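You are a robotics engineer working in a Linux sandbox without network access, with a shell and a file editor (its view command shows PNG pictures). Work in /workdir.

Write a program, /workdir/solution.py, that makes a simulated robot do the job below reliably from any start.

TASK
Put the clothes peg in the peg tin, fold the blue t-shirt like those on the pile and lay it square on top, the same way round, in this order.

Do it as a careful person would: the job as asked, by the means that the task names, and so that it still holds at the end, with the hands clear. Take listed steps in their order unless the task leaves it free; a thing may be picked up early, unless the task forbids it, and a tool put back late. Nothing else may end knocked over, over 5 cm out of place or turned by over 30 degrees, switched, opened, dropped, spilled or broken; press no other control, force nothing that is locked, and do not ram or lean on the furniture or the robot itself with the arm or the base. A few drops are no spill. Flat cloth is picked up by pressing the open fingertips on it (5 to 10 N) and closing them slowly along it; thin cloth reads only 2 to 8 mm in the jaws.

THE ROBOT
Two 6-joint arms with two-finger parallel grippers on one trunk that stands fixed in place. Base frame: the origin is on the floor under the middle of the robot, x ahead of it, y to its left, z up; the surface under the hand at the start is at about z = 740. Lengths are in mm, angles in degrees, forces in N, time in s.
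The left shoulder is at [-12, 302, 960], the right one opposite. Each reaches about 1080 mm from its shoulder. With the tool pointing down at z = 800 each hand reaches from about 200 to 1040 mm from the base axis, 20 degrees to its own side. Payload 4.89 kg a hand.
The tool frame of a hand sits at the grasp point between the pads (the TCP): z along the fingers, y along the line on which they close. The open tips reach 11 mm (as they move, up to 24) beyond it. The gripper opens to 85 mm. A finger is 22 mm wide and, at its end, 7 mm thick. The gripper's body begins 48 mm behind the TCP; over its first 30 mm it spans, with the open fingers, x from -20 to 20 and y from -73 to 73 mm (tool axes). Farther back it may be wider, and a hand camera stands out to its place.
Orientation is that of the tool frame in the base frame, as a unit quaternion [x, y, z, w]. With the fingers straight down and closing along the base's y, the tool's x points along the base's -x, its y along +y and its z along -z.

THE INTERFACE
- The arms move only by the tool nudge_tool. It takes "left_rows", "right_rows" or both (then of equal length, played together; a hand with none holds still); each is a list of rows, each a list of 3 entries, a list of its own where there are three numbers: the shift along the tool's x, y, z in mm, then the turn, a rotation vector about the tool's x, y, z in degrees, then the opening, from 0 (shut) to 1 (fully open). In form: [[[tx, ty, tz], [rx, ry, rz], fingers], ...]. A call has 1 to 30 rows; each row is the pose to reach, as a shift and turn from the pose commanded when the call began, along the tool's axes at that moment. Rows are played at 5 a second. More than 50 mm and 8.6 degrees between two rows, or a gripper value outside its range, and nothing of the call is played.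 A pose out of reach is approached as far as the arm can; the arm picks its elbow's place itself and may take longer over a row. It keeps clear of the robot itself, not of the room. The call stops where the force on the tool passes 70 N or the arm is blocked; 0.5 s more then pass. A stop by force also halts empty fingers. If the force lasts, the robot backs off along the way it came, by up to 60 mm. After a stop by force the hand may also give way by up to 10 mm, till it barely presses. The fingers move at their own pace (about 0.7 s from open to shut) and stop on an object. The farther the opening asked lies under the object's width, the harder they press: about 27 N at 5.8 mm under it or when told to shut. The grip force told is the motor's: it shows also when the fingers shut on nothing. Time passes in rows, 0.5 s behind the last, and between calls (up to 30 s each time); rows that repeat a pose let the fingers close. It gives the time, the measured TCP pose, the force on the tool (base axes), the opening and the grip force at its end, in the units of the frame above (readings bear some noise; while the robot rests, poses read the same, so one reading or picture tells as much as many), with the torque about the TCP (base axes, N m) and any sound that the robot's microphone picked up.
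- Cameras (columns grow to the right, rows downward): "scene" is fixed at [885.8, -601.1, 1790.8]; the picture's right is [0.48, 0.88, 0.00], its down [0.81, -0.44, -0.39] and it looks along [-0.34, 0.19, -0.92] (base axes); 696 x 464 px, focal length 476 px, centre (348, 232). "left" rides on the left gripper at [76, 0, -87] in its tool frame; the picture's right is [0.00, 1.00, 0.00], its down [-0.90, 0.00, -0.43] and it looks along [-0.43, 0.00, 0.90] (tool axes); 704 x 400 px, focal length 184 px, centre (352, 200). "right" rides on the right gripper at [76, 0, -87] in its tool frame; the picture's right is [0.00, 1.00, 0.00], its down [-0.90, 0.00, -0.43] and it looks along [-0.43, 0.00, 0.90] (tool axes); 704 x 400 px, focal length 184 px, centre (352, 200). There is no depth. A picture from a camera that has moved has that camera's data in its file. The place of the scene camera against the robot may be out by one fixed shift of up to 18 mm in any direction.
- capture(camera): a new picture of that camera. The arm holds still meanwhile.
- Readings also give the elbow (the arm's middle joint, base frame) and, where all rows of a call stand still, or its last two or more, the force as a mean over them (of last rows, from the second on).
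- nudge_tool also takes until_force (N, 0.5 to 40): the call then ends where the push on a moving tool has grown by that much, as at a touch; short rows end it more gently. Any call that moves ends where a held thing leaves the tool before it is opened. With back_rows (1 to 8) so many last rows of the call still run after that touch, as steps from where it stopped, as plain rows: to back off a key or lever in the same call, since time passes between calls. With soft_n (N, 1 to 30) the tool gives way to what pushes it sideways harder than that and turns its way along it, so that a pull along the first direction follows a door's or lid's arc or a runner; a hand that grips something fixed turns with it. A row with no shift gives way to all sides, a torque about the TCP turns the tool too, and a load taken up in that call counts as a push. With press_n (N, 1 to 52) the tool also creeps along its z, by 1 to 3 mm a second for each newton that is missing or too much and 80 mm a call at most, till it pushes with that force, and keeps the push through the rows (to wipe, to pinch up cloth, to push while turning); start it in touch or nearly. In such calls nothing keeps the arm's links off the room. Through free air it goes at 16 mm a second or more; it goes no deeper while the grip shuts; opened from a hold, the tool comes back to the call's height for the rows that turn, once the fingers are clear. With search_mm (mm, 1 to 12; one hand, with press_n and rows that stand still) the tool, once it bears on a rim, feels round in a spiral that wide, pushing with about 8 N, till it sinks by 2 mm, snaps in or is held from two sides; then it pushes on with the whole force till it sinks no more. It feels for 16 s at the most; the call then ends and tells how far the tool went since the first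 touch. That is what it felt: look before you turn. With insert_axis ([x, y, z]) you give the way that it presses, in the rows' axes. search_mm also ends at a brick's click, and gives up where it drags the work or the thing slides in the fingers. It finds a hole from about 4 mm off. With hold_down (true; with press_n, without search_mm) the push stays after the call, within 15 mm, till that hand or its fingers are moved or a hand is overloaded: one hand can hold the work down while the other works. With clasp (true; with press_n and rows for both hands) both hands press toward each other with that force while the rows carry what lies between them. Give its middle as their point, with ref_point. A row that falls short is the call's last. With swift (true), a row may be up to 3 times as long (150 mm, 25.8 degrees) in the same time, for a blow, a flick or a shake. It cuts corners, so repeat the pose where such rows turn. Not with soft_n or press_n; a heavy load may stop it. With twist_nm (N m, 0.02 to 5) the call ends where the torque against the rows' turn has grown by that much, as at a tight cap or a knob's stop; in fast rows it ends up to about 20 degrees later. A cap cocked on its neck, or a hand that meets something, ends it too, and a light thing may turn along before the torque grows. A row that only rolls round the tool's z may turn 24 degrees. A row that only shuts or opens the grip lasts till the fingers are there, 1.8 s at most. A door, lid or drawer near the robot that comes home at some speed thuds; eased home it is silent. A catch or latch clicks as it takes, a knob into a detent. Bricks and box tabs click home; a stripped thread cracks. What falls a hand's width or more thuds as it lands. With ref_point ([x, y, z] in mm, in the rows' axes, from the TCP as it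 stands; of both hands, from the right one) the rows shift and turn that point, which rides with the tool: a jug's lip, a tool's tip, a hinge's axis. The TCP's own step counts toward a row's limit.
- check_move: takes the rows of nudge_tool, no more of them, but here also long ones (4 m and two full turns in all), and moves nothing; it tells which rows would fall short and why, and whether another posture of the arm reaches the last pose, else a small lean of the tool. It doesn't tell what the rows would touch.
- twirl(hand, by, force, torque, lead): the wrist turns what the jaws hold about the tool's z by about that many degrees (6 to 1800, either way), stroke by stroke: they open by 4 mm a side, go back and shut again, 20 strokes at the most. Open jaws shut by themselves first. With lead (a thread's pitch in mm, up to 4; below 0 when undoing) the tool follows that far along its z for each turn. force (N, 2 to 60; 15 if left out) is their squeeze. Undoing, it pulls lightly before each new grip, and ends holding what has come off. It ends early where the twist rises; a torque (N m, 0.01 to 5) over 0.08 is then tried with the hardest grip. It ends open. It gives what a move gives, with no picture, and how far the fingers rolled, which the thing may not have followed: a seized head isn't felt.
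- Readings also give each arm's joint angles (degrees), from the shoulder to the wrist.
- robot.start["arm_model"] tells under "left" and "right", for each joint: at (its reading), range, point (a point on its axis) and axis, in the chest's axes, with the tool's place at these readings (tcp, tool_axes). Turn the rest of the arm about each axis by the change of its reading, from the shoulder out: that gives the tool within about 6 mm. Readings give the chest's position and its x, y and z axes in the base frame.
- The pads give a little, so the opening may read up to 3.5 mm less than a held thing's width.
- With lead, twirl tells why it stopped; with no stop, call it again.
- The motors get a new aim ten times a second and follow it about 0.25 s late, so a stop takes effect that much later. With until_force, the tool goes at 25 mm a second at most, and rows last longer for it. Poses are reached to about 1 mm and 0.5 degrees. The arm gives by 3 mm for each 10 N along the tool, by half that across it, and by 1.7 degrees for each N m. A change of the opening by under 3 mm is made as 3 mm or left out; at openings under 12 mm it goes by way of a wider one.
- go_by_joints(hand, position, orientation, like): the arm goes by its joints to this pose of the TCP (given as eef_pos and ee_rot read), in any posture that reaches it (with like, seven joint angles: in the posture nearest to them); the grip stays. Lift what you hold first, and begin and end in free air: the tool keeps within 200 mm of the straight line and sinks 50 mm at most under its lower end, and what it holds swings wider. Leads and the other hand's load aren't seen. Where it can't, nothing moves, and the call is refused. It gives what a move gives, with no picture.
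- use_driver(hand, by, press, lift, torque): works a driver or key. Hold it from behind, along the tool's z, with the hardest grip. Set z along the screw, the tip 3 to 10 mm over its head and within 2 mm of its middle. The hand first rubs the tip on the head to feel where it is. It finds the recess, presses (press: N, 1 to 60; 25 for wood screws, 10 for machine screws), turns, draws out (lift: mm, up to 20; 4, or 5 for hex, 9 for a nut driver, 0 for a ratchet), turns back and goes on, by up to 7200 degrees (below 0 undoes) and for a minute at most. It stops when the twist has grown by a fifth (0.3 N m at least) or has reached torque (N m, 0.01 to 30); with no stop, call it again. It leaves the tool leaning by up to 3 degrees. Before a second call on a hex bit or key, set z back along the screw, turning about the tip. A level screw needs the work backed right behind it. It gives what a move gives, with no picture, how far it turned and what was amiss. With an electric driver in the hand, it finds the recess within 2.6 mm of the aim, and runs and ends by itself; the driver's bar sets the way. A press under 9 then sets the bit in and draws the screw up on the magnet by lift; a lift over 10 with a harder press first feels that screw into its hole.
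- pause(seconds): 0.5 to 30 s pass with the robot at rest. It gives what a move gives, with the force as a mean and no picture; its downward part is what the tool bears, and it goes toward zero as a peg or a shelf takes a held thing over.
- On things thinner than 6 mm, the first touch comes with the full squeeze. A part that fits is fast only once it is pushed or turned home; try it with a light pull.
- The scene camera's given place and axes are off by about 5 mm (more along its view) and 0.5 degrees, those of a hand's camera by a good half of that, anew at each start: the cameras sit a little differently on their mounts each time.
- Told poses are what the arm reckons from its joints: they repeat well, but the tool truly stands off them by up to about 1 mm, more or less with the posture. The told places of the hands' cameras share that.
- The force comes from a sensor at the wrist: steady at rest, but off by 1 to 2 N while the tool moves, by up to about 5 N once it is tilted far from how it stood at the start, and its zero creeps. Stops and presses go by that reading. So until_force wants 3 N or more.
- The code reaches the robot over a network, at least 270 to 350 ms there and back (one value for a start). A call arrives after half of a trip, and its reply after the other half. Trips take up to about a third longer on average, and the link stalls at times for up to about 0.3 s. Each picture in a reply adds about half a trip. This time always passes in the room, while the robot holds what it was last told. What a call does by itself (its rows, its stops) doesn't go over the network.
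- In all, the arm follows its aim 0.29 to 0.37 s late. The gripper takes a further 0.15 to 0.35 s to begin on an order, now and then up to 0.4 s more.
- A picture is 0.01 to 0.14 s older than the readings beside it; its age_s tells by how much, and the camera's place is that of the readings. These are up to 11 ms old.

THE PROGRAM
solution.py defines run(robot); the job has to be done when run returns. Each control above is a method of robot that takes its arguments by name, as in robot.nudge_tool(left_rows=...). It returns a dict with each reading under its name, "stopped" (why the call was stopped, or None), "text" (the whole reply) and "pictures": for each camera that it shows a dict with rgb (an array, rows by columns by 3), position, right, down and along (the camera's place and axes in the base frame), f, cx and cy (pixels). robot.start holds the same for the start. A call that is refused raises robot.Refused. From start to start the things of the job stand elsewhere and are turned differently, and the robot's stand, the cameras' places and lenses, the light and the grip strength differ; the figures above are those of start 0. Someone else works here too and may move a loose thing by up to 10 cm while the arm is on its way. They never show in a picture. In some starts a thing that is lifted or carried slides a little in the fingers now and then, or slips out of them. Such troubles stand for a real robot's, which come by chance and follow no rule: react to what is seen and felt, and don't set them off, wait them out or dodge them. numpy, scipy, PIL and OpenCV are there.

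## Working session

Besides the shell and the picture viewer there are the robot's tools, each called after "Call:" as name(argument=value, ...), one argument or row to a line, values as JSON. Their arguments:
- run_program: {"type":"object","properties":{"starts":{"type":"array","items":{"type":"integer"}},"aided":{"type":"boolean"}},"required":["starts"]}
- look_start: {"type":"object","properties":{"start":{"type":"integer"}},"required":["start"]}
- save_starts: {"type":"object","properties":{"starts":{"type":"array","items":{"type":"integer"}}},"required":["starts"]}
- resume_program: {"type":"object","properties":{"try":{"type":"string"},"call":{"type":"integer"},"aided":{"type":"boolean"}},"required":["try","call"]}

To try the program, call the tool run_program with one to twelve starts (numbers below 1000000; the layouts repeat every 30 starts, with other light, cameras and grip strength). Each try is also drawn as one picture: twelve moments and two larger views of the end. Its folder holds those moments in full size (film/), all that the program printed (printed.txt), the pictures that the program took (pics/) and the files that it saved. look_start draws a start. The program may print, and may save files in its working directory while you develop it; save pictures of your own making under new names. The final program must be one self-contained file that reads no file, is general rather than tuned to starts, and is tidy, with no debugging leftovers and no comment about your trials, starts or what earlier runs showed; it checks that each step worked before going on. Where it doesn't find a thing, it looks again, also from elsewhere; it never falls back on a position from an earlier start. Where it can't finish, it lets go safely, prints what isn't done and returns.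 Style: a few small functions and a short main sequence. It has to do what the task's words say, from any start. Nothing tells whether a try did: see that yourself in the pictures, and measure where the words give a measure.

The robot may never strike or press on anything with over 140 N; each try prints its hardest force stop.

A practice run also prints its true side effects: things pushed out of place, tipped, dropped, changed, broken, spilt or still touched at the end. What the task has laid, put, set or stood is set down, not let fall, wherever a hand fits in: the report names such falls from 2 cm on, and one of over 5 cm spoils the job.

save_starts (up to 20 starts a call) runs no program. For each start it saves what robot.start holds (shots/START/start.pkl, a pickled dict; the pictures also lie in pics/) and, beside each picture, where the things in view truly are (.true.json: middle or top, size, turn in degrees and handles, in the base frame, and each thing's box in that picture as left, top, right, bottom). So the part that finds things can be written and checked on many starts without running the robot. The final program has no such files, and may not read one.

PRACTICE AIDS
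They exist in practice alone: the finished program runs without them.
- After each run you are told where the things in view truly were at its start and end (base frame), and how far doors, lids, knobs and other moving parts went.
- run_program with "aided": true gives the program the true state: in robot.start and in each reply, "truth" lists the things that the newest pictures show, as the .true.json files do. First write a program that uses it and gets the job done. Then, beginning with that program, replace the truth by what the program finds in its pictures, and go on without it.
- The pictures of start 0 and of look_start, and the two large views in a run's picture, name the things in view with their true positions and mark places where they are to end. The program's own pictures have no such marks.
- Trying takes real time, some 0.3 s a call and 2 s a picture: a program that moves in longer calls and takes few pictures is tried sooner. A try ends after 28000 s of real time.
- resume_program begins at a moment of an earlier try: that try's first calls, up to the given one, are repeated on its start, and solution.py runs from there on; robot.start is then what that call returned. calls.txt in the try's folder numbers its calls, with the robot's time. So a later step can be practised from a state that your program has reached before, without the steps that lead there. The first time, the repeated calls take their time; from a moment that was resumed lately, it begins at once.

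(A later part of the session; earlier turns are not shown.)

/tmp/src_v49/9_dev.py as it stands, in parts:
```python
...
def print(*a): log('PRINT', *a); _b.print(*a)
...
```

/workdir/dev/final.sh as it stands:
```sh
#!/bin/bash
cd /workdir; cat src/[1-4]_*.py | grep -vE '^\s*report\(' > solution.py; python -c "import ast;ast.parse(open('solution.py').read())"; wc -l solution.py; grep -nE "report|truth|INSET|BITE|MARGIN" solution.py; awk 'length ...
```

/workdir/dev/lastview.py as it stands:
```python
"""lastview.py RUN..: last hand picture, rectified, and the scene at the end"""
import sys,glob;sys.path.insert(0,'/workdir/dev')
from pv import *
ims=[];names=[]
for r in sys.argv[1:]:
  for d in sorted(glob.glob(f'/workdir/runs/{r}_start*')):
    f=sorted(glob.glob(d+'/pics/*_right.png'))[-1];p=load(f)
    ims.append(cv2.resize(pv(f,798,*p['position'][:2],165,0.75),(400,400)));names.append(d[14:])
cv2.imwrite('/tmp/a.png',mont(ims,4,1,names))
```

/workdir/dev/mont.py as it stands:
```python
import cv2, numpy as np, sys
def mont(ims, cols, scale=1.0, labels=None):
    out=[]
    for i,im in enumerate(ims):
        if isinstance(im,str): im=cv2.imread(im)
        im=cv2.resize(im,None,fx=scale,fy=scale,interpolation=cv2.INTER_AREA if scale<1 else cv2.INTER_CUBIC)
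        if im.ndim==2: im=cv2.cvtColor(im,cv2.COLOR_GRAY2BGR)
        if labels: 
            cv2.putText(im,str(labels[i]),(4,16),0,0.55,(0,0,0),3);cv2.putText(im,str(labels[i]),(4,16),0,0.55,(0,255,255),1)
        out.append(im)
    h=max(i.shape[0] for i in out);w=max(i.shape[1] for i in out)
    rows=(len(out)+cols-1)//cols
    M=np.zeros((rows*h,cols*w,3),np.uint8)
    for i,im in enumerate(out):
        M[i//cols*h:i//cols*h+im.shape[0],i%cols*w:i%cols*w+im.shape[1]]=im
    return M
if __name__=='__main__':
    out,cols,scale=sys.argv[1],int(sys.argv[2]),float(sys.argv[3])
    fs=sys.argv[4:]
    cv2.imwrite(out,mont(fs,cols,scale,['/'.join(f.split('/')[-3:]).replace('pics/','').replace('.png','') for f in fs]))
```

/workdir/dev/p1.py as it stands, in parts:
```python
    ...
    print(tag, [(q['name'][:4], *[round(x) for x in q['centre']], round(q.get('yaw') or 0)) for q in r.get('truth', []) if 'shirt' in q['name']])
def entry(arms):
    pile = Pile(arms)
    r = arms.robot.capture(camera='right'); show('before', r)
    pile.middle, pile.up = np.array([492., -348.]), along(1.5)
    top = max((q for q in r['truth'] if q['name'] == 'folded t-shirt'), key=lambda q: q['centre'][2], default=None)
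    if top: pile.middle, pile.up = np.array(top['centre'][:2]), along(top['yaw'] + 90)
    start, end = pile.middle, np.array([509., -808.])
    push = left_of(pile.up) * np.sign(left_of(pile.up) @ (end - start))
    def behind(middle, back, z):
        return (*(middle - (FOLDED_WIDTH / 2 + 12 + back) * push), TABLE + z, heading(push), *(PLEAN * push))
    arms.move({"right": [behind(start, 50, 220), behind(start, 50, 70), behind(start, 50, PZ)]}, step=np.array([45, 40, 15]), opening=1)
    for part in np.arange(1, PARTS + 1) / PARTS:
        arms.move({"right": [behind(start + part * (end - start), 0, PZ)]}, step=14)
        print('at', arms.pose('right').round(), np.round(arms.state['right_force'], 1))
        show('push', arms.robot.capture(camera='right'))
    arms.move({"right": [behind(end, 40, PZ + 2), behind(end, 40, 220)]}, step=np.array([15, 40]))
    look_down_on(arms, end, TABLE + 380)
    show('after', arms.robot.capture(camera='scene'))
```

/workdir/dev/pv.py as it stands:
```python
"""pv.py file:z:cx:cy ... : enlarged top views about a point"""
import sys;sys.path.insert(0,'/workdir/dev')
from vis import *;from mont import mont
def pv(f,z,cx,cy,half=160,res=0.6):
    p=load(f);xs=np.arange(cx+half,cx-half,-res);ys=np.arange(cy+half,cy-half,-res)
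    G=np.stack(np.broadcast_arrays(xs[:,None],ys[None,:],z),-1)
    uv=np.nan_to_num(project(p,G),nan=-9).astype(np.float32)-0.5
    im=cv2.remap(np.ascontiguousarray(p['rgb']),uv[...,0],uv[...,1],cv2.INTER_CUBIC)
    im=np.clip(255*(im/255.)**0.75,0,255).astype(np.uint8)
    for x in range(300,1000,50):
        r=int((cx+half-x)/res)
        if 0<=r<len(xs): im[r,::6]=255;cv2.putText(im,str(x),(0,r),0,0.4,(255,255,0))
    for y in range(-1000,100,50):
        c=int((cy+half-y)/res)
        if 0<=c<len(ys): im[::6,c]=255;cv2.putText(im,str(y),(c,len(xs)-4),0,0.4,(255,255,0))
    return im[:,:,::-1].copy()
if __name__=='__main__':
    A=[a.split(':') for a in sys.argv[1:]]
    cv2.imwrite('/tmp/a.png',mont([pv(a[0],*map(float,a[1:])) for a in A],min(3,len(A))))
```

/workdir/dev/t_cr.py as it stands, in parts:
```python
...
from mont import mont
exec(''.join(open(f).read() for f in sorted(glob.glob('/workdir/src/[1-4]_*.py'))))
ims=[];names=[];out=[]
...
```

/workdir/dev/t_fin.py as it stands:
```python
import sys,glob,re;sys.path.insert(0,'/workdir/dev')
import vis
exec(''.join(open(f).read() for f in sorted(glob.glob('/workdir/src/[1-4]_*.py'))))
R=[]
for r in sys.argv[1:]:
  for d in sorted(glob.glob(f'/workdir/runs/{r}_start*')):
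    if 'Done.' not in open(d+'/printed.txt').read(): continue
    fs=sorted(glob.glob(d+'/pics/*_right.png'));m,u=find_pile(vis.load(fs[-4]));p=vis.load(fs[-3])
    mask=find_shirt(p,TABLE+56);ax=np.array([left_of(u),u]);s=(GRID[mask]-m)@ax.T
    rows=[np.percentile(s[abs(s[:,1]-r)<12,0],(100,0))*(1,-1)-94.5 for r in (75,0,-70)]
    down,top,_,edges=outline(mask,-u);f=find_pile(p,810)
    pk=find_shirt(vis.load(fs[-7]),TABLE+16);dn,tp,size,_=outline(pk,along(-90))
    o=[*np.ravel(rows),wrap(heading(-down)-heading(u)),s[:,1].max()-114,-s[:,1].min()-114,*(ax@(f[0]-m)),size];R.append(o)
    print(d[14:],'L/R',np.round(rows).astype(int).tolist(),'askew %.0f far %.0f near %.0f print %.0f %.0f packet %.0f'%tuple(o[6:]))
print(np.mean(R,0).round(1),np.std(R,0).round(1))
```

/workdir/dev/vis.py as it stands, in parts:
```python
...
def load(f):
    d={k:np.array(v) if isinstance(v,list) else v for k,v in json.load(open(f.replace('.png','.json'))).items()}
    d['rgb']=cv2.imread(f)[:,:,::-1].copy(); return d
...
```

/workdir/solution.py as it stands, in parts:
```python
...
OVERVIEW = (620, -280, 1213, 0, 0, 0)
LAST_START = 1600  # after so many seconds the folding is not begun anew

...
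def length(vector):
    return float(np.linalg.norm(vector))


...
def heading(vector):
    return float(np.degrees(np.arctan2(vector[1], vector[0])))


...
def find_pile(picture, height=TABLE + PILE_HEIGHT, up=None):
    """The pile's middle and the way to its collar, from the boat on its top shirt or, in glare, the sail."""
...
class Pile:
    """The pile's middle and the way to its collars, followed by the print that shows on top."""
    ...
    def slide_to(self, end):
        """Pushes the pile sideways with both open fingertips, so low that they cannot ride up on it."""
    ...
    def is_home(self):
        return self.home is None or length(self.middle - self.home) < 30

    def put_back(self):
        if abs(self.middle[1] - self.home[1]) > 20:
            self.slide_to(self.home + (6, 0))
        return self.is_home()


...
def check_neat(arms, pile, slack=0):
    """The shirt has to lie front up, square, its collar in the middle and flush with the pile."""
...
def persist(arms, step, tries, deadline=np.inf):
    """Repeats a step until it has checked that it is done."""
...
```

Call:
run_program(
  starts=[2038,2039,2040,2041,2042,2043,2044,2045,2046,2047],
)

```text
start 2038: the program ran to its end; ended at 1889 s after 585 calls; force stops 0; side effects: none; picture: runs/053_start2038/film.png
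truly, at the start (base frame, mm): clothes peg middle [525.0, -88.0, 748.0], turned -58.0 degrees; peg tin middle [713.0, -767.0, 765.0], turned -74.0 degrees; blue t-shirt middle [557.0, -367.0, 774.0], its own corners (two of the hem, then the upper outer ends) [[565.0, -323.0, 741.0], [585.0, -374.0, 742.0], [568.0, -483.0, 741.0], [500.0, -327.0, 741.0]], the middle of its top edge [557.0, -396.0, 796.0], 18% lying open
truly, at the end (base frame, mm): clothes peg middle [710.0, -765.0, 752.0], turned 2.0 degrees; peg tin middle [713.0, -767.0, 765.0], turned -74.0 degrees; blue t-shirt middle [487.0, -778.0, 796.0], its own corners (two of the hem, then the upper outer ends) [[584.0, -705.0, 789.0], [583.0, -844.0, 786.0], [520.0, -732.0, 813.0], [476.0, -702.0, 804.0]], the middle of its top edge [592.0, -782.0, 787.0], 27% lying open; folded t-shirt middle [497.0, -781.0, 771.0], turned -92.0 degrees; folded t-shirt middle [498.0, -783.0, 750.0], turned -93.0 degrees; coffee jug middle [827.0, 200.0, 975.0], turned 0.0 degrees; tablet dish middle [690.0, 395.0, 910.0], turned 180.0 degrees
truly, parts that move: radio tuning knob turns from 0 (shut) to 270 (open) degrees: 0 at the start, 0 to 0 on the way, 0 at the end; radio volume knob turns from 0 (shut) to 270 (open) degrees: 0 at the start, 0 to 0 on the way, 0 at the end
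Setback: stopped in row 23 (right hand): the held thing left the tool; the commanded pose is now the measured one
Setback: stopped in row 9 (right hand): the held thing left the tool; the commanded pose is now the measured one
Setback: stopped in row 5 (right hand): the held thing left the tool; the commanded pose is now the measured one
Setback: the collar does not lie in the middle on top
Setback: the left hand fell short
Setback: the first side is not folded straight
Setback: the shirt does not lie square
Setback: the sides are not folded straight
Setback: the shirt is not flush with the pile
Not done: the t-shirt does not lie neatly folded on the pile.

start 2039: the program ran to its end; ended at 483 s after 146 calls; force stops 0; side effects: none; picture: runs/053_start2039/film.png
truly, at the start (base frame, mm): clothes peg middle [542.0, -148.0, 748.0], turned -102.0 degrees; peg tin middle [706.0, -761.0, 765.0], turned -108.0 degrees; blue t-shirt middle [555.0, -389.0, 772.0], its own corners (two of the hem, then the upper outer ends) [[634.0, -385.0, 741.0], [562.0, -393.0, 741.0], [506.0, -291.0, 741.0], [610.0, -466.0, 741.0]], the middle of its top edge [471.0, -366.0, 745.0], 21% lying open; coffee jug middle [827.0, 200.0, 975.0], turned 0.0 degrees; folded t-shirt middle [485.0, -775.0, 771.0], turned -89.0 degrees
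truly, at the end (base frame, mm): clothes peg middle [706.0, -762.0, 752.0], turned 179.0 degrees; peg tin middle [706.0, -761.0, 765.0], turned -108.0 degrees; blue t-shirt middle [488.0, -760.0, 796.0], its own corners (two of the hem, then the upper outer ends) [[578.0, -697.0, 787.0], [586.0, -770.0, 788.0], [540.0, -695.0, 804.0], [495.0, -796.0, 793.0]], the middle of its top edge [601.0, -748.0, 783.0], 25% lying open; folded t-shirt middle [505.0, -768.0, 771.0], turned -88.0 degrees; folded t-shirt middle [509.0, -767.0, 750.0], turned -89.0 degrees; coffee jug middle [827.0, 200.0, 975.0], turned 0.0 degrees; tablet dish middle [690.0, 395.0, 910.0], turned 180.0 degrees
truly, parts that move: radio tuning knob turns from 0 (shut) to 270 (open) degrees: 0 at the start, 0 to 0 on the way, 0 at the end; radio volume knob turns from 0 (shut) to 270 (open) degrees: 0 at the start, 0 to 0 on the way, 0 at the end
Done.

start 2040: the program ran to its end; ended at 372 s after 129 calls; force stops 0; side effects: none; picture: runs/053_start2040/film.png
truly, at the start (base frame, mm): clothes peg middle [554.0, -98.0, 748.0], turned -100.0 degrees; peg tin middle [722.0, -810.0, 765.0], turned -93.0 degrees; blue t-shirt middle [557.0, -367.0, 774.0], its own corners (two of the hem, then the upper outer ends) [[565.0, -323.0, 741.0], [585.0, -374.0, 742.0], [568.0, -483.0, 741.0], [500.0, -327.0, 741.0]], the middle of its top edge [557.0, -396.0, 796.0], 18% lying open; folded t-shirt middle [496.0, -799.0, 771.0], turned -95.0 degrees; folded t-shirt middle [498.0, -803.0, 750.0], turned -96.0 degrees
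truly, at the end (base frame, mm): clothes peg middle [728.0, -807.0, 752.0], turned -180.0 degrees; peg tin middle [722.0, -810.0, 765.0], turned -93.0 degrees; blue t-shirt middle [481.0, -788.0, 797.0], its own corners (two of the hem, then the upper outer ends) [[582.0, -724.0, 794.0], [568.0, -840.0, 789.0], [521.0, -746.0, 810.0], [492.0, -805.0, 789.0]], the middle of its top edge [590.0, -785.0, 785.0], 26% lying open; folded t-shirt middle [500.0, -787.0, 771.0], turned -94.0 degrees; folded t-shirt middle [501.0, -790.0, 750.0], turned -94.0 degrees; coffee jug middle [827.0, 200.0, 975.0], turned 0.0 degrees; tablet dish middle [690.0, 395.0, 910.0], turned 180.0 degrees
truly, parts that move: radio tuning knob turns from 0 (shut) to 270 (open) degrees: 0 at the start, 0 to 0 on the way, 0 at the end; radio volume knob turns from 0 (shut) to 270 (open) degrees: 0 at the start, 0 to 0 on the way, 0 at the end
Setback: stopped in row 20 (right hand): the held thing left the tool; the commanded pose is now the measured one
Done.

start 2041: the program ran to its end; ended at 343 s after 106 calls; force stops 0; side effects: none; picture: runs/053_start2041/film.png
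truly, at the start (base frame, mm): clothes peg middle [564.0, -149.0, 748.0], turned -67.0 degrees; peg tin middle [724.0, -800.0, 765.0], turned -90.0 degrees; blue t-shirt middle [561.0, -371.0, 772.0], its own corners (two of the hem, then the upper outer ends) [[482.0, -375.0, 741.0], [554.0, -367.0, 741.0], [610.0, -469.0, 741.0], [506.0, -294.0, 741.0]], the middle of its top edge [645.0, -394.0, 745.0], 20% lying open; folded t-shirt middle [484.0, -789.0, 771.0], turned -89.0 degrees; coffee jug middle [827.0, 200.0, 975.0], turned 0.0 degrees; folded t-shirt middle [487.0, -787.0, 750.0], turned -90.0 degrees
truly, at the end (base frame, mm): clothes peg middle [721.0, -801.0, 752.0], turned -1.0 degrees; peg tin middle [724.0, -800.0, 765.0], turned -90.0 degrees; blue t-shirt middle [480.0, -782.0, 798.0], its own corners (two of the hem, then the upper outer ends) [[561.0, -737.0, 785.0], [569.0, -820.0, 783.0], [529.0, -723.0, 810.0], [496.0, -836.0, 793.0]], the middle of its top edge [596.0, -783.0, 783.0], 24% lying open; folded t-shirt middle [503.0, -783.0, 771.0], turned -88.0 degrees; folded t-shirt middle [506.0, -781.0, 750.0], turned -89.0 degrees; coffee jug middle [827.0, 200.0, 975.0], turned 0.0 degrees; tablet dish middle [690.0, 395.0, 910.0], turned 180.0 degrees
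truly, parts that move: radio tuning knob turns from 0 (shut) to 270 (open) degrees: 0 at the start, 0 to 0 on the way, 0 at the end; radio volume knob turns from 0 (shut) to 270 (open) degrees: 0 at the start, 0 to 0 on the way, 0 at the end
Done.

start 2042: the program ran to its end; ended at 412 s after 141 calls; force stops 0; side effects: none; picture: runs/053_start2042/film.png
truly, at the start (base frame, mm): clothes peg middle [525.0, -93.0, 748.0], turned -115.0 degrees; peg tin middle [723.0, -745.0, 765.0], turned -80.0 degrees; blue t-shirt middle [555.0, -389.0, 772.0], its own corners (two of the hem, then the upper outer ends) [[634.0, -385.0, 741.0], [562.0, -393.0, 741.0], [506.0, -291.0, 741.0], [610.0, -466.0, 741.0]], the middle of its top edge [471.0, -366.0, 745.0], 21% lying open; folded t-shirt middle [502.0, -779.0, 771.0], turned -86.0 degrees; folded t-shirt middle [507.0, -776.0, 750.0], turned -87.0 degrees
truly, at the end (base frame, mm): clothes peg middle [726.0, -744.0, 752.0], turned 180.0 degrees; peg tin middle [723.0, -745.0, 765.0], turned -80.0 degrees; blue t-shirt middle [499.0, -770.0, 796.0], its own corners (two of the hem, then the upper outer ends) [[595.0, -715.0, 787.0], [599.0, -792.0, 783.0], [540.0, -711.0, 805.0], [510.0, -792.0, 799.0]], the middle of its top edge [607.0, -771.0, 784.0], 25% lying open; folded t-shirt middle [517.0, -773.0, 771.0], turned -88.0 degrees; folded t-shirt middle [521.0, -771.0, 750.0], turned -88.0 degrees; coffee jug middle [827.0, 200.0, 975.0], turned 0.0 degrees; tablet dish middle [690.0, 395.0, 910.0], turned 180.0 degrees
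truly, parts that move: radio tuning knob turns from 0 (shut) to 270 (open) degrees: 0 at the start, 0 to 0 on the way, 0 at the end; radio volume knob turns from 0 (shut) to 270 (open) degrees: 0 at the start, 0 to 0 on the way, 0 at the end
Setback: stopped in row 5 (right hand): the held thing left the tool; the commanded pose is now the measured one
Setback: stopped in row 4 (right hand): the held thing left the tool; the commanded pose is now the measured one
Done.

start 2043: the program ran to its end; ended at 1639 s after 520 calls; force stops 0; side effects: none; picture: runs/053_start2043/film.png
truly, at the start (base frame, mm): clothes peg middle [548.0, -90.0, 748.0], turned -67.0 degrees; peg tin middle [718.0, -754.0, 765.0], turned -99.0 degrees; blue t-shirt middle [555.0, -389.0, 772.0], its own corners (two of the hem, then the upper outer ends) [[634.0, -385.0, 741.0], [562.0, -393.0, 741.0], [506.0, -291.0, 741.0], [610.0, -466.0, 741.0]], the middle of its top edge [471.0, -366.0, 745.0], 21% lying open; folded t-shirt middle [497.0, -839.0, 771.0], turned -86.0 degrees; coffee jug middle [827.0, 200.0, 975.0], turned 0.0 degrees; folded t-shirt middle [501.0, -835.0, 750.0], turned -87.0 degrees; radio tuning knob middle [949.0, 141.0, 956.0], turned to 0.0 degrees (shut 0.0, open 270.0); radio volume knob middle [949.0, 188.0, 956.0], turned to 0.0 degrees (shut 0.0, open 270.0)
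truly, at the end (base frame, mm): clothes peg middle [718.0, -750.0, 752.0], turned 2.0 degrees; peg tin middle [718.0, -754.0, 765.0], turned -99.0 degrees; blue t-shirt middle [738.0, -281.0, 771.0], its own corners (two of the hem, then the upper outer ends) [[712.0, -227.0, 741.0], [725.0, -298.0, 744.0], [772.0, -264.0, 751.0], [753.0, -285.0, 758.0]], the middle of its top edge [790.0, -276.0, 742.0], 18% lying open; coffee jug middle [827.0, 200.0, 975.0], turned 0.0 degrees; folded t-shirt middle [526.0, -821.0, 771.0], turned -82.0 degrees; tablet dish middle [690.0, 395.0, 910.0], turned 180.0 degrees
truly, parts that move: radio tuning knob turns from 0 (shut) to 270 (open) degrees: 0 at the start, 0 to 0 on the way, 0 at the end; radio volume knob turns from 0 (shut) to 270 (open) degrees: 0 at the start, 0 to 0 on the way, 0 at the end
Setback: the collar does not lie in the middle on top
Setback: the shirt does not lie flat
Setback: the collar does not lie in the middle on top
Setback: the pile is not back in its place
Setback: the pile is not back in its place
Setback: the pile is not back in its place
Setback: the pile is not back in its place
Not done: the t-shirt does not lie neatly folded on the pile.

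start 2044: the program ran to its end; ended at 836 s after 251 calls; force stops 0; side effects: none; picture: runs/053_start2044/film.png
truly, at the start (base frame, mm): clothes peg middle [518.0, -81.0, 748.0], turned -108.0 degrees; peg tin middle [722.0, -768.0, 765.0], turned -82.0 degrees; blue t-shirt middle [559.0, -393.0, 774.0], its own corners (two of the hem, then the upper outer ends) [[551.0, -437.0, 741.0], [531.0, -386.0, 742.0], [548.0, -277.0, 741.0], [616.0, -433.0, 741.0]], the middle of its top edge [559.0, -364.0, 796.0], 18% lying open; coffee jug middle [827.0, 200.0, 975.0], turned 0.0 degrees; folded t-shirt middle [496.0, -786.0, 771.0], turned -92.0 degrees; folded t-shirt middle [498.0, -787.0, 750.0], turned -93.0 degrees; radio tuning knob middle [949.0, 141.0, 956.0], turned to 0.0 degrees (shut 0.0, open 270.0)
truly, at the end (base frame, mm): clothes peg middle [725.0, -769.0, 752.0], turned 180.0 degrees; peg tin middle [722.0, -768.0, 765.0], turned -82.0 degrees; blue t-shirt middle [493.0, -778.0, 795.0], its own corners (two of the hem, then the upper outer ends) [[586.0, -750.0, 790.0], [587.0, -823.0, 783.0], [546.0, -730.0, 799.0], [516.0, -806.0, 796.0]], the middle of its top edge [607.0, -779.0, 783.0], 27% lying open; folded t-shirt middle [497.0, -778.0, 771.0], turned -93.0 degrees; folded t-shirt middle [499.0, -780.0, 750.0], turned -92.0 degrees; coffee jug middle [827.0, 200.0, 975.0], turned 0.0 degrees; tablet dish middle [690.0, 395.0, 910.0], turned 180.0 degrees
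truly, parts that move: radio tuning knob turns from 0 (shut) to 270 (open) degrees: 0 at the start, 0 to 0 on the way, 0 at the end; radio volume knob turns from 0 (shut) to 270 (open) degrees: 0 at the start, 0 to 0 on the way, 0 at the end
Setback: the shirt does not lie square
Done.

start 2045: the program ran to its end; ended at 339 s after 106 calls; force stops 0; side effects: none; picture: runs/053_start2045/film.png
truly, at the start (base frame, mm): clothes peg middle [552.0, -140.0, 748.0], turned -81.0 degrees; peg tin middle [721.0, -800.0, 765.0], turned -85.0 degrees; blue t-shirt middle [561.0, -371.0, 772.0], its own corners (two of the hem, then the upper outer ends) [[482.0, -375.0, 741.0], [554.0, -367.0, 741.0], [610.0, -469.0, 741.0], [506.0, -294.0, 741.0]], the middle of its top edge [645.0, -394.0, 745.0], 20% lying open; folded t-shirt middle [498.0, -812.0, 771.0], turned -93.0 degrees; folded t-shirt middle [500.0, -815.0, 750.0], turned -94.0 degrees; coffee jug middle [827.0, 200.0, 975.0], turned 0.0 degrees
truly, at the end (base frame, mm): clothes peg middle [721.0, -799.0, 752.0], turned 1.0 degrees; peg tin middle [721.0, -800.0, 765.0], turned -85.0 degrees; blue t-shirt middle [500.0, -806.0, 795.0], its own corners (two of the hem, then the upper outer ends) [[583.0, -747.0, 786.0], [591.0, -865.0, 783.0], [554.0, -765.0, 799.0], [530.0, -842.0, 793.0]], the middle of its top edge [616.0, -804.0, 781.0], 27% lying open; folded t-shirt middle [503.0, -807.0, 771.0], turned -94.0 degrees; folded t-shirt middle [505.0, -810.0, 750.0], turned -94.0 degrees; coffee jug middle [827.0, 200.0, 975.0], turned 0.0 degrees; tablet dish middle [690.0, 395.0, 910.0], turned 180.0 degrees
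truly, parts that move: radio tuning knob turns from 0 (shut) to 270 (open) degrees: 0 at the start, 0 to 0 on the way, 0 at the end; radio volume knob turns from 0 (shut) to 270 (open) degrees: 0 at the start, 0 to 0 on the way, 0 at the end
Done.

start 2046: the program ran to its end; ended at 1196 s after 370 calls; force stops 0; side effects: none; picture: runs/053_start2046/film.png
truly, at the start (base frame, mm): clothes peg middle [517.0, -84.0, 748.0], turned -64.0 degrees; peg tin middle [717.0, -786.0, 765.0], turned -98.0 degrees; blue t-shirt middle [557.0, -367.0, 774.0], its own corners (two of the hem, then the upper outer ends) [[565.0, -323.0, 741.0], [585.0, -374.0, 742.0], [567.0, -483.0, 741.0], [500.0, -327.0, 741.0]], the middle of its top edge [557.0, -397.0, 796.0], 18% lying open; folded t-shirt middle [502.0, -806.0, 771.0], turned -95.0 degrees; folded t-shirt middle [504.0, -810.0, 750.0], turned -96.0 degrees
truly, at the end (base frame, mm): clothes peg middle [720.0, -786.0, 752.0], turned -2.0 degrees; peg tin middle [717.0, -786.0, 765.0], turned -98.0 degrees; blue t-shirt middle [488.0, -807.0, 797.0], its own corners (two of the hem, then the upper outer ends) [[595.0, -755.0, 797.0], [569.0, -866.0, 786.0], [529.0, -759.0, 808.0], [504.0, -849.0, 801.0]], the middle of its top edge [593.0, -818.0, 785.0], 25% lying open; folded t-shirt middle [506.0, -801.0, 771.0], turned -93.0 degrees; folded t-shirt middle [507.0, -803.0, 750.0], turned -93.0 degrees; coffee jug middle [827.0, 200.0, 975.0], turned 0.0 degrees; tablet dish middle [690.0, 395.0, 910.0], turned 180.0 degrees
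truly, parts that move: radio tuning knob turns from 0 (shut) to 270 (open) degrees: 0 at the start, 0 to 0 on the way, 0 at the end; radio volume knob turns from 0 (shut) to 270 (open) degrees: 0 at the start, 0 to 0 on the way, 0 at the end
Setback: the cloth slipped from the left hand
Setback: the shirt does not lie square
Setback: the shirt does not lie square
Done.

start 2047: the program ran to its end; ended at 1028 s after 316 calls; force stops 0; side effects: none; picture: runs/053_start2047/film.png
truly, at the start (base frame, mm): clothes peg middle [528.0, -119.0, 748.0], turned -97.0 degrees; peg tin middle [718.0, -787.0, 765.0], turned -105.0 degrees; blue t-shirt middle [561.0, -371.0, 772.0], its own corners (two of the hem, then the upper outer ends) [[482.0, -375.0, 741.0], [554.0, -367.0, 741.0], [610.0, -469.0, 741.0], [506.0, -294.0, 741.0]], the middle of its top edge [645.0, -394.0, 745.0], 20% lying open; coffee jug middle [827.0, 200.0, 975.0], turned 0.0 degrees; folded t-shirt middle [498.0, -811.0, 771.0], turned -88.0 degrees; folded t-shirt middle [502.0, -810.0, 750.0], turned -89.0 degrees
truly, at the end (base frame, mm): clothes peg middle [718.0, -789.0, 752.0], turned 180.0 degrees; peg tin middle [718.0, -787.0, 765.0], turned -105.0 degrees; blue t-shirt middle [517.0, -807.0, 795.0], its own corners (two of the hem, then the upper outer ends) [[593.0, -723.0, 789.0], [610.0, -870.0, 783.0], [558.0, -762.0, 805.0], [555.0, -830.0, 793.0]], the middle of its top edge [633.0, -791.0, 781.0], 28% lying open; folded t-shirt middle [519.0, -803.0, 771.0], turned -86.0 degrees; folded t-shirt middle [523.0, -802.0, 750.0], turned -87.0 degrees; coffee jug middle [827.0, 200.0, 975.0], turned 0.0 degrees; tablet dish middle [690.0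, 395.0, 910.0], turned 180.0 degrees
truly, parts that move: radio tuning knob turns from 0 (shut) to 270 (open) degrees: 0 at the start, 0 to 0 on the way, 0 at the end; radio volume knob turns from 0 (shut) to 270 (open) degrees: 0 at the start, 0 to 0 on the way, 0 at the end
Setback: stopped in row 10 (right hand): the held thing left the tool; the commanded pose is now the measured one
Setback: the shirt is not flush with the pile
Setback: the first side is not folded straight
Done.
```

```bash
cd /workdir; python dev/t_fin.py 053 2>&1 | head -8; python dev/lastview.py 053; cat > /tmp/z3.py <<'EOF'
import sys,glob;sys.path.insert(0,'/workdir/dev')
import vis
from pv import pv
from mont import mont
exec(open('/workdir/solution.py').read())
fs=sorted(glob.glob('/workdir/runs/053_start2043/pics/*_right.png'))
ims=[];names=[]
for f in fs[-40:]:
    p=vis.load(f)
    try: r=find_pile(p)
    except Setback: r=None
    if p['position'][2]<1140: print(f[-13:-10],np.round(p['position']),None if r is None else (r[0].round(),round(heading(r[1]))))
for f in fs[:-40]:
    p=vis.load(f)
    if abs(p['position'][2]-1127)<8:
        r=find_pile(p);print('early',f[-13:-10],np.round(p['position']),None if r is None else (r[0].round(),round(heading(r[1]))))
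EOF
python /tmp/z3.py
```

```text
053_start2039 L/R [[3, -13], [-3, -15], [-8, -18]] askew 0 far -12 near 4 print -6 9 packet 221
053_start2040 L/R [[-7, -4], [-8, 2], [-12, -3]] askew 0 far -15 near 1 print -19 8 packet 206
053_start2041 L/R [[-20, 0], [-14, -6], [-11, -18]] askew -5 far -8 near 12 print -15 5 packet 211
053_start2042 L/R [[-3, -5], [-6, -8], [-10, -12]] askew 1 far -17 near 8 print -14 1 packet 212
053_start2044 L/R [[1, 4], [-2, -3], [-9, -8]] askew -0 far -1 near -0 print -9 18 packet 213
053_start2045 L/R [[2, -1], [-5, -3], [-17, -6]] askew 3 far 0 near 1 print -12 23 packet 211
053_start2046 L/R [[-18, 5], [-18, 5], [-18, -9]] askew -5 far -17 near -1 print -19 6 packet 224
053_start2047 L/R [[-2, 11], [-5, 2], [-12, 0]] askew -0 far -2 near -7 print -12 28 packet 208
488 [ 451. -340. 1128.] (array([ 492., -342.]), 10)
493 [ 466. -829. 1127.] (array([ 529., -810.]), 8)
498 [ 491. -810. 1123.] (array([ 529., -810.]), 8)
502 [ 490. -810. 1124.] (array([ 530., -810.]), 8)
506 [ 488. -810. 1128.] (array([ 529., -811.]), 8)
512 [ 488. -808. 1127.] (array([ 529., -811.]), 8)
516 [ 491. -809. 1129.] (array([ 529., -811.]), 8)
520 [ 488. -809. 1128.] (array([ 529., -810.]), 8)
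524 [ 490. -811. 1127.] (array([ 529., -810.]), 8)
528 [ 488. -808. 1126.] (array([ 529., -810.]), 8)
535 [ 491. -808. 1128.] (array([ 529., -810.]), 8)
539 [ 489. -810. 1127.] (array([ 529., -810.]), 8)
543 [ 486. -808. 1126.] (array([ 529., -810.]), 8)
547 [ 488. -808. 1128.] (array([ 529., -810.]), 8)
551 [ 490. -808. 1130.] (array([ 529., -810.]), 8)
555 [ 466. -830. 1127.] (array([ 528., -812.]), 8)
561 [ 489. -810. 1128.] (array([ 529., -813.]), 8)
566 [ 490. -810. 1130.] (array([ 529., -813.]), 8)
570 [ 490. -812. 1127.] (array([ 529., -813.]), 8)
574 [ 489. -812. 1127.] (array([ 529., -813.]), 8)
578 [ 489. -813. 1124.] (array([ 529., -813.]), 8)
early 000 [ 350. -656. 1120.] (array([ 498., -827.]), 6)
early 158 [ 458. -816. 1129.] (array([ 500., -830.]), 5)
early 165 [ 460. -324. 1127.] (array([ 487., -327.]), 7)
early 192 [ 446. -327. 1127.] (array([ 487., -327.]), 7)
early 197 [ 465. -830. 1127.] (array([ 524., -814.]), 6)
early 458 [ 483. -800. 1125.] (array([ 524., -815.]), 6)
early 463 [ 459. -339. 1128.] (array([ 492., -341.]), 9)
```

View /tmp/a.png

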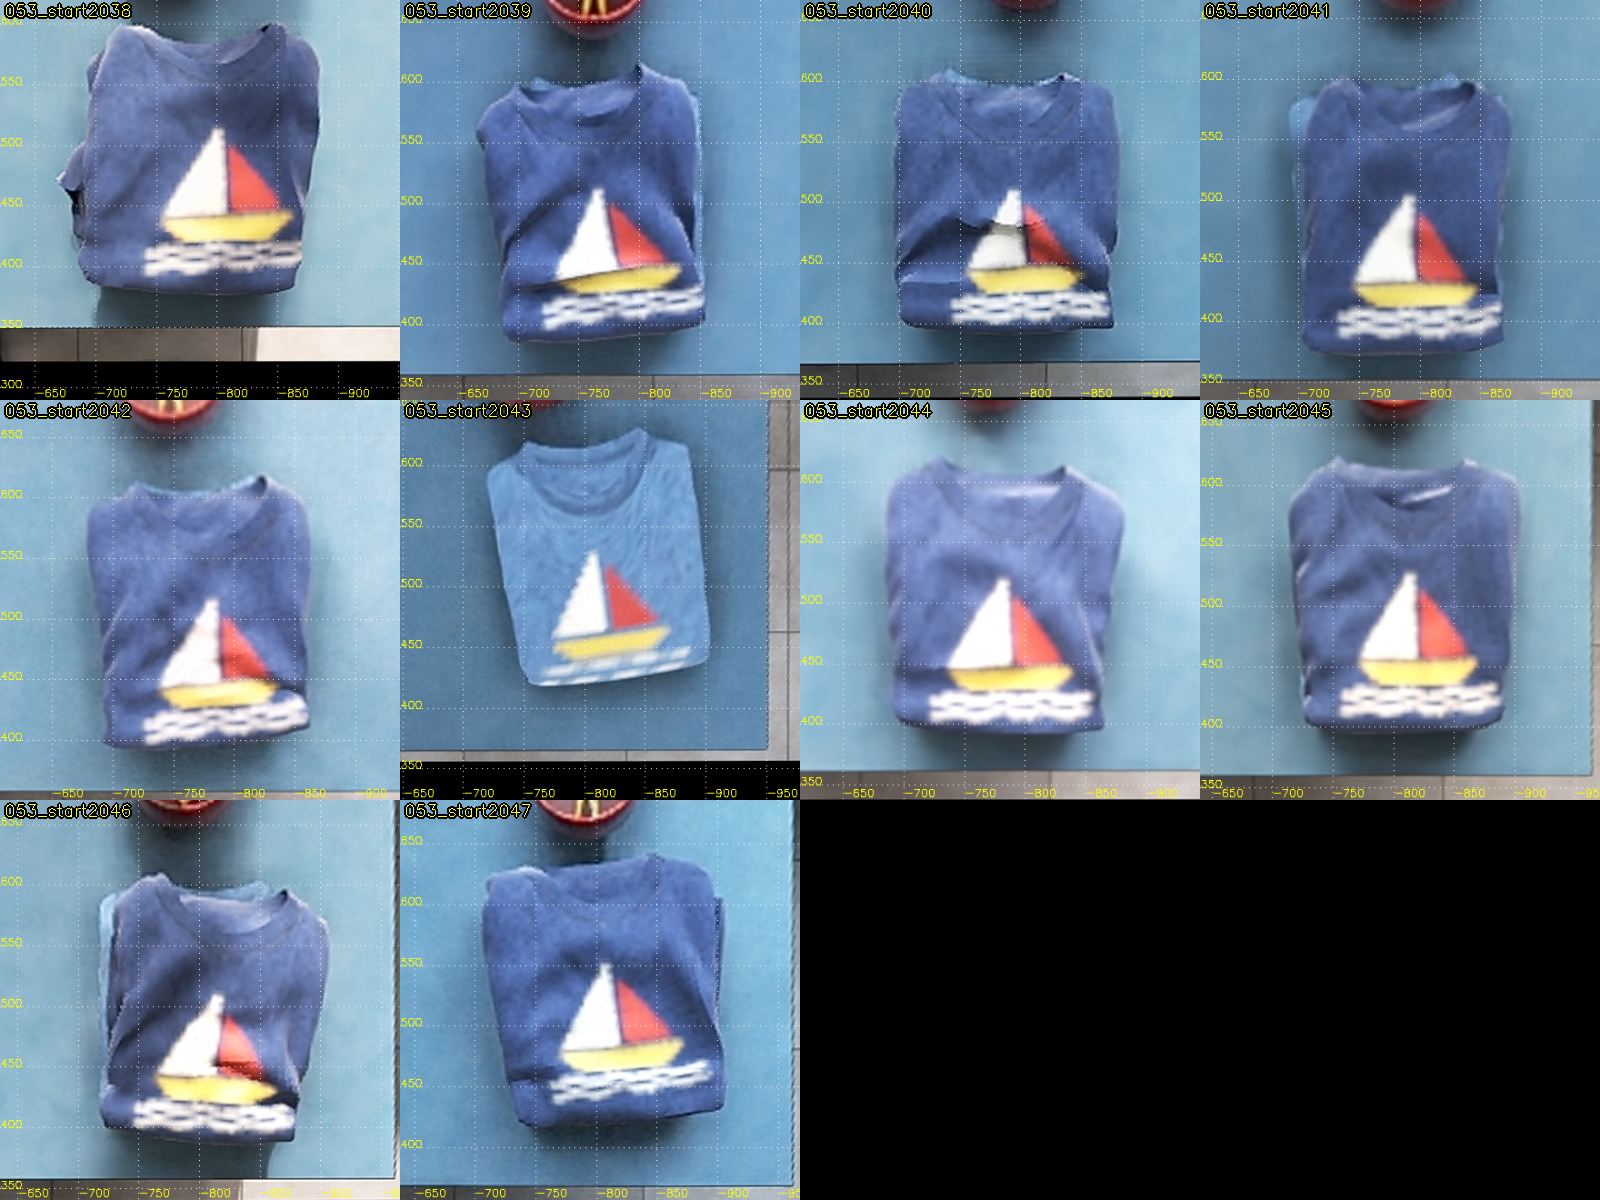

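View /workdir/runs/053_start2043/film.png

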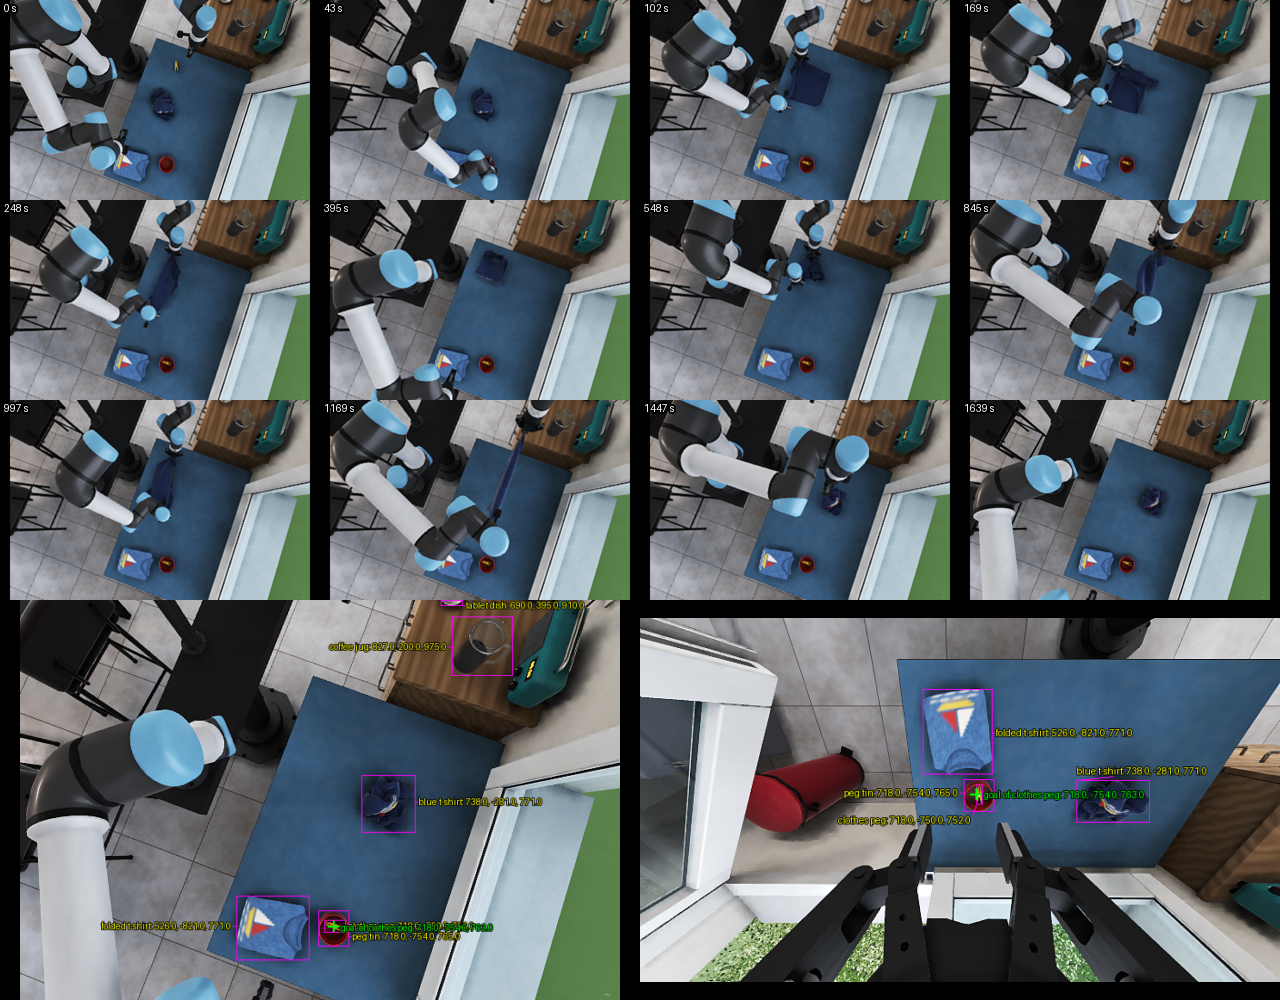

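```bash
cd /workdir && python - <<'EOF'
import glob,sys
def sub(a,b):
    hit=[f for f in glob.glob('src/[1-4]_*.py') if a in open(f).read()]
    assert len(hit)==1,(a,hit)
    s=open(hit[0]).read();assert s.count(a)==1;open(hit[0],'w').write(s.replace(a,b))
sub("length(self.middle - self.home) < 30","length(self.middle - self.home) < 42")
sub("self.slide_to(self.home + (6, 0))","self.slide_to(self.home - (3, 5))")
sub("LAST_START = 1600","LAST_START = 2400")
sys.path.insert(0,'dev');import vis
exec(''.join(open(f).read() for f in sorted(glob.glob('/workdir/src/[1-4]_*.py'))))
fs=sorted(glob.glob('runs/049_start2030/pics/*_right.png'))
h=find_pile(vis.load(fs[-5]))[0];m,u=find_pile(vis.load(fs[-4]))
open('dev/p2.py','w').write(f'''
def entry(arms):
    pile = Pile(arms)
    pile.home, pile.middle, pile.up = np.array({h.tolist()}), np.array({m.tolist()}), np.array({u.tolist()})
    check_neat(arms, pile)
    print("back:", persist(arms, pile.put_back, 3), (pile.middle - pile.home).round())
    check_neat(arms, pile, slack=4)
    print("neat")
''')
EOF
bash dev/final.sh; cp solution.py /tmp/sol_final.py; diff /tmp/sol_053.py /tmp/sol_final.py; cat src/[1-4]_*.py dev/p2.py src/9_dev.py > solution.py
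```

```text
878 solution.py
26c26
< LAST_START = 1600  # after so many seconds the folding is not begun anew
---
> LAST_START = 2400  # after so many seconds the folding is not begun anew
753c753
<         return self.home is None or length(self.middle - self.home) < 30
---
>         return self.home is None or length(self.middle - self.home) < 42
757c757
<             self.slide_to(self.home + (6, 0))
---
>             self.slide_to(self.home - (3, 5))
```

Call:
resume_program(
  try="049_start2030",
  call=98,
)

```text
start 2030: the program ran to its end; ended at 349 s after 11 calls; force stops 0; side effects: none; picture: runs/054_start2030/film.png
truly, at the start (base frame, mm): clothes peg middle [540.0, -130.0, 748.0], turned -87.0 degrees; peg tin middle [723.0, -793.0, 765.0], turned -107.0 degrees; blue t-shirt middle [559.0, -393.0, 774.0], its own corners (two of the hem, then the upper outer ends) [[551.0, -437.0, 741.0], [531.0, -386.0, 742.0], [548.0, -277.0, 741.0], [616.0, -433.0, 741.0]], the middle of its top edge [559.0, -364.0, 796.0], 18% lying open; folded t-shirt middle [503.0, -809.0, 771.0], turned -89.0 degrees; coffee jug middle [827.0, 200.0, 975.0], turned 0.0 degrees; folded t-shirt middle [506.0, -808.0, 750.0], turned -90.0 degrees
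truly, at the end (base frame, mm): clothes peg middle [721.0, -793.0, 752.0], turned -1.0 degrees; peg tin middle [723.0, -793.0, 765.0], turned -107.0 degrees; blue t-shirt middle [503.0, -810.0, 796.0], its own corners (two of the hem, then the upper outer ends) [[591.0, -771.0, 791.0], [583.0, -863.0, 783.0], [552.0, -760.0, 805.0], [547.0, -844.0, 799.0]], the middle of its top edge [624.0, -807.0, 782.0], 27% lying open; folded t-shirt middle [507.0, -808.0, 771.0], turned -89.0 degrees; folded t-shirt middle [510.0, -810.0, 750.0], turned -90.0 degrees; coffee jug middle [827.0, 200.0, 975.0], turned 0.0 degrees; tablet dish middle [690.0, 395.0, 910.0], turned 180.0 degrees
truly, parts that move: radio volume knob turns from 0 (shut) to 270 (open) degrees: 0 at the start, 0 to 0 on the way, 0 at the end
back: True [4. 1.]
neat
```

```bash
cd /workdir && cp /tmp/sol_final.py solution.py && python -c "import solution; print(callable(solution.run))"; grep -nE "report|truth|open\(|log\(|entry|_Spy" solution.py; wc -l solution.py
```

```text
True
878 solution.py
```

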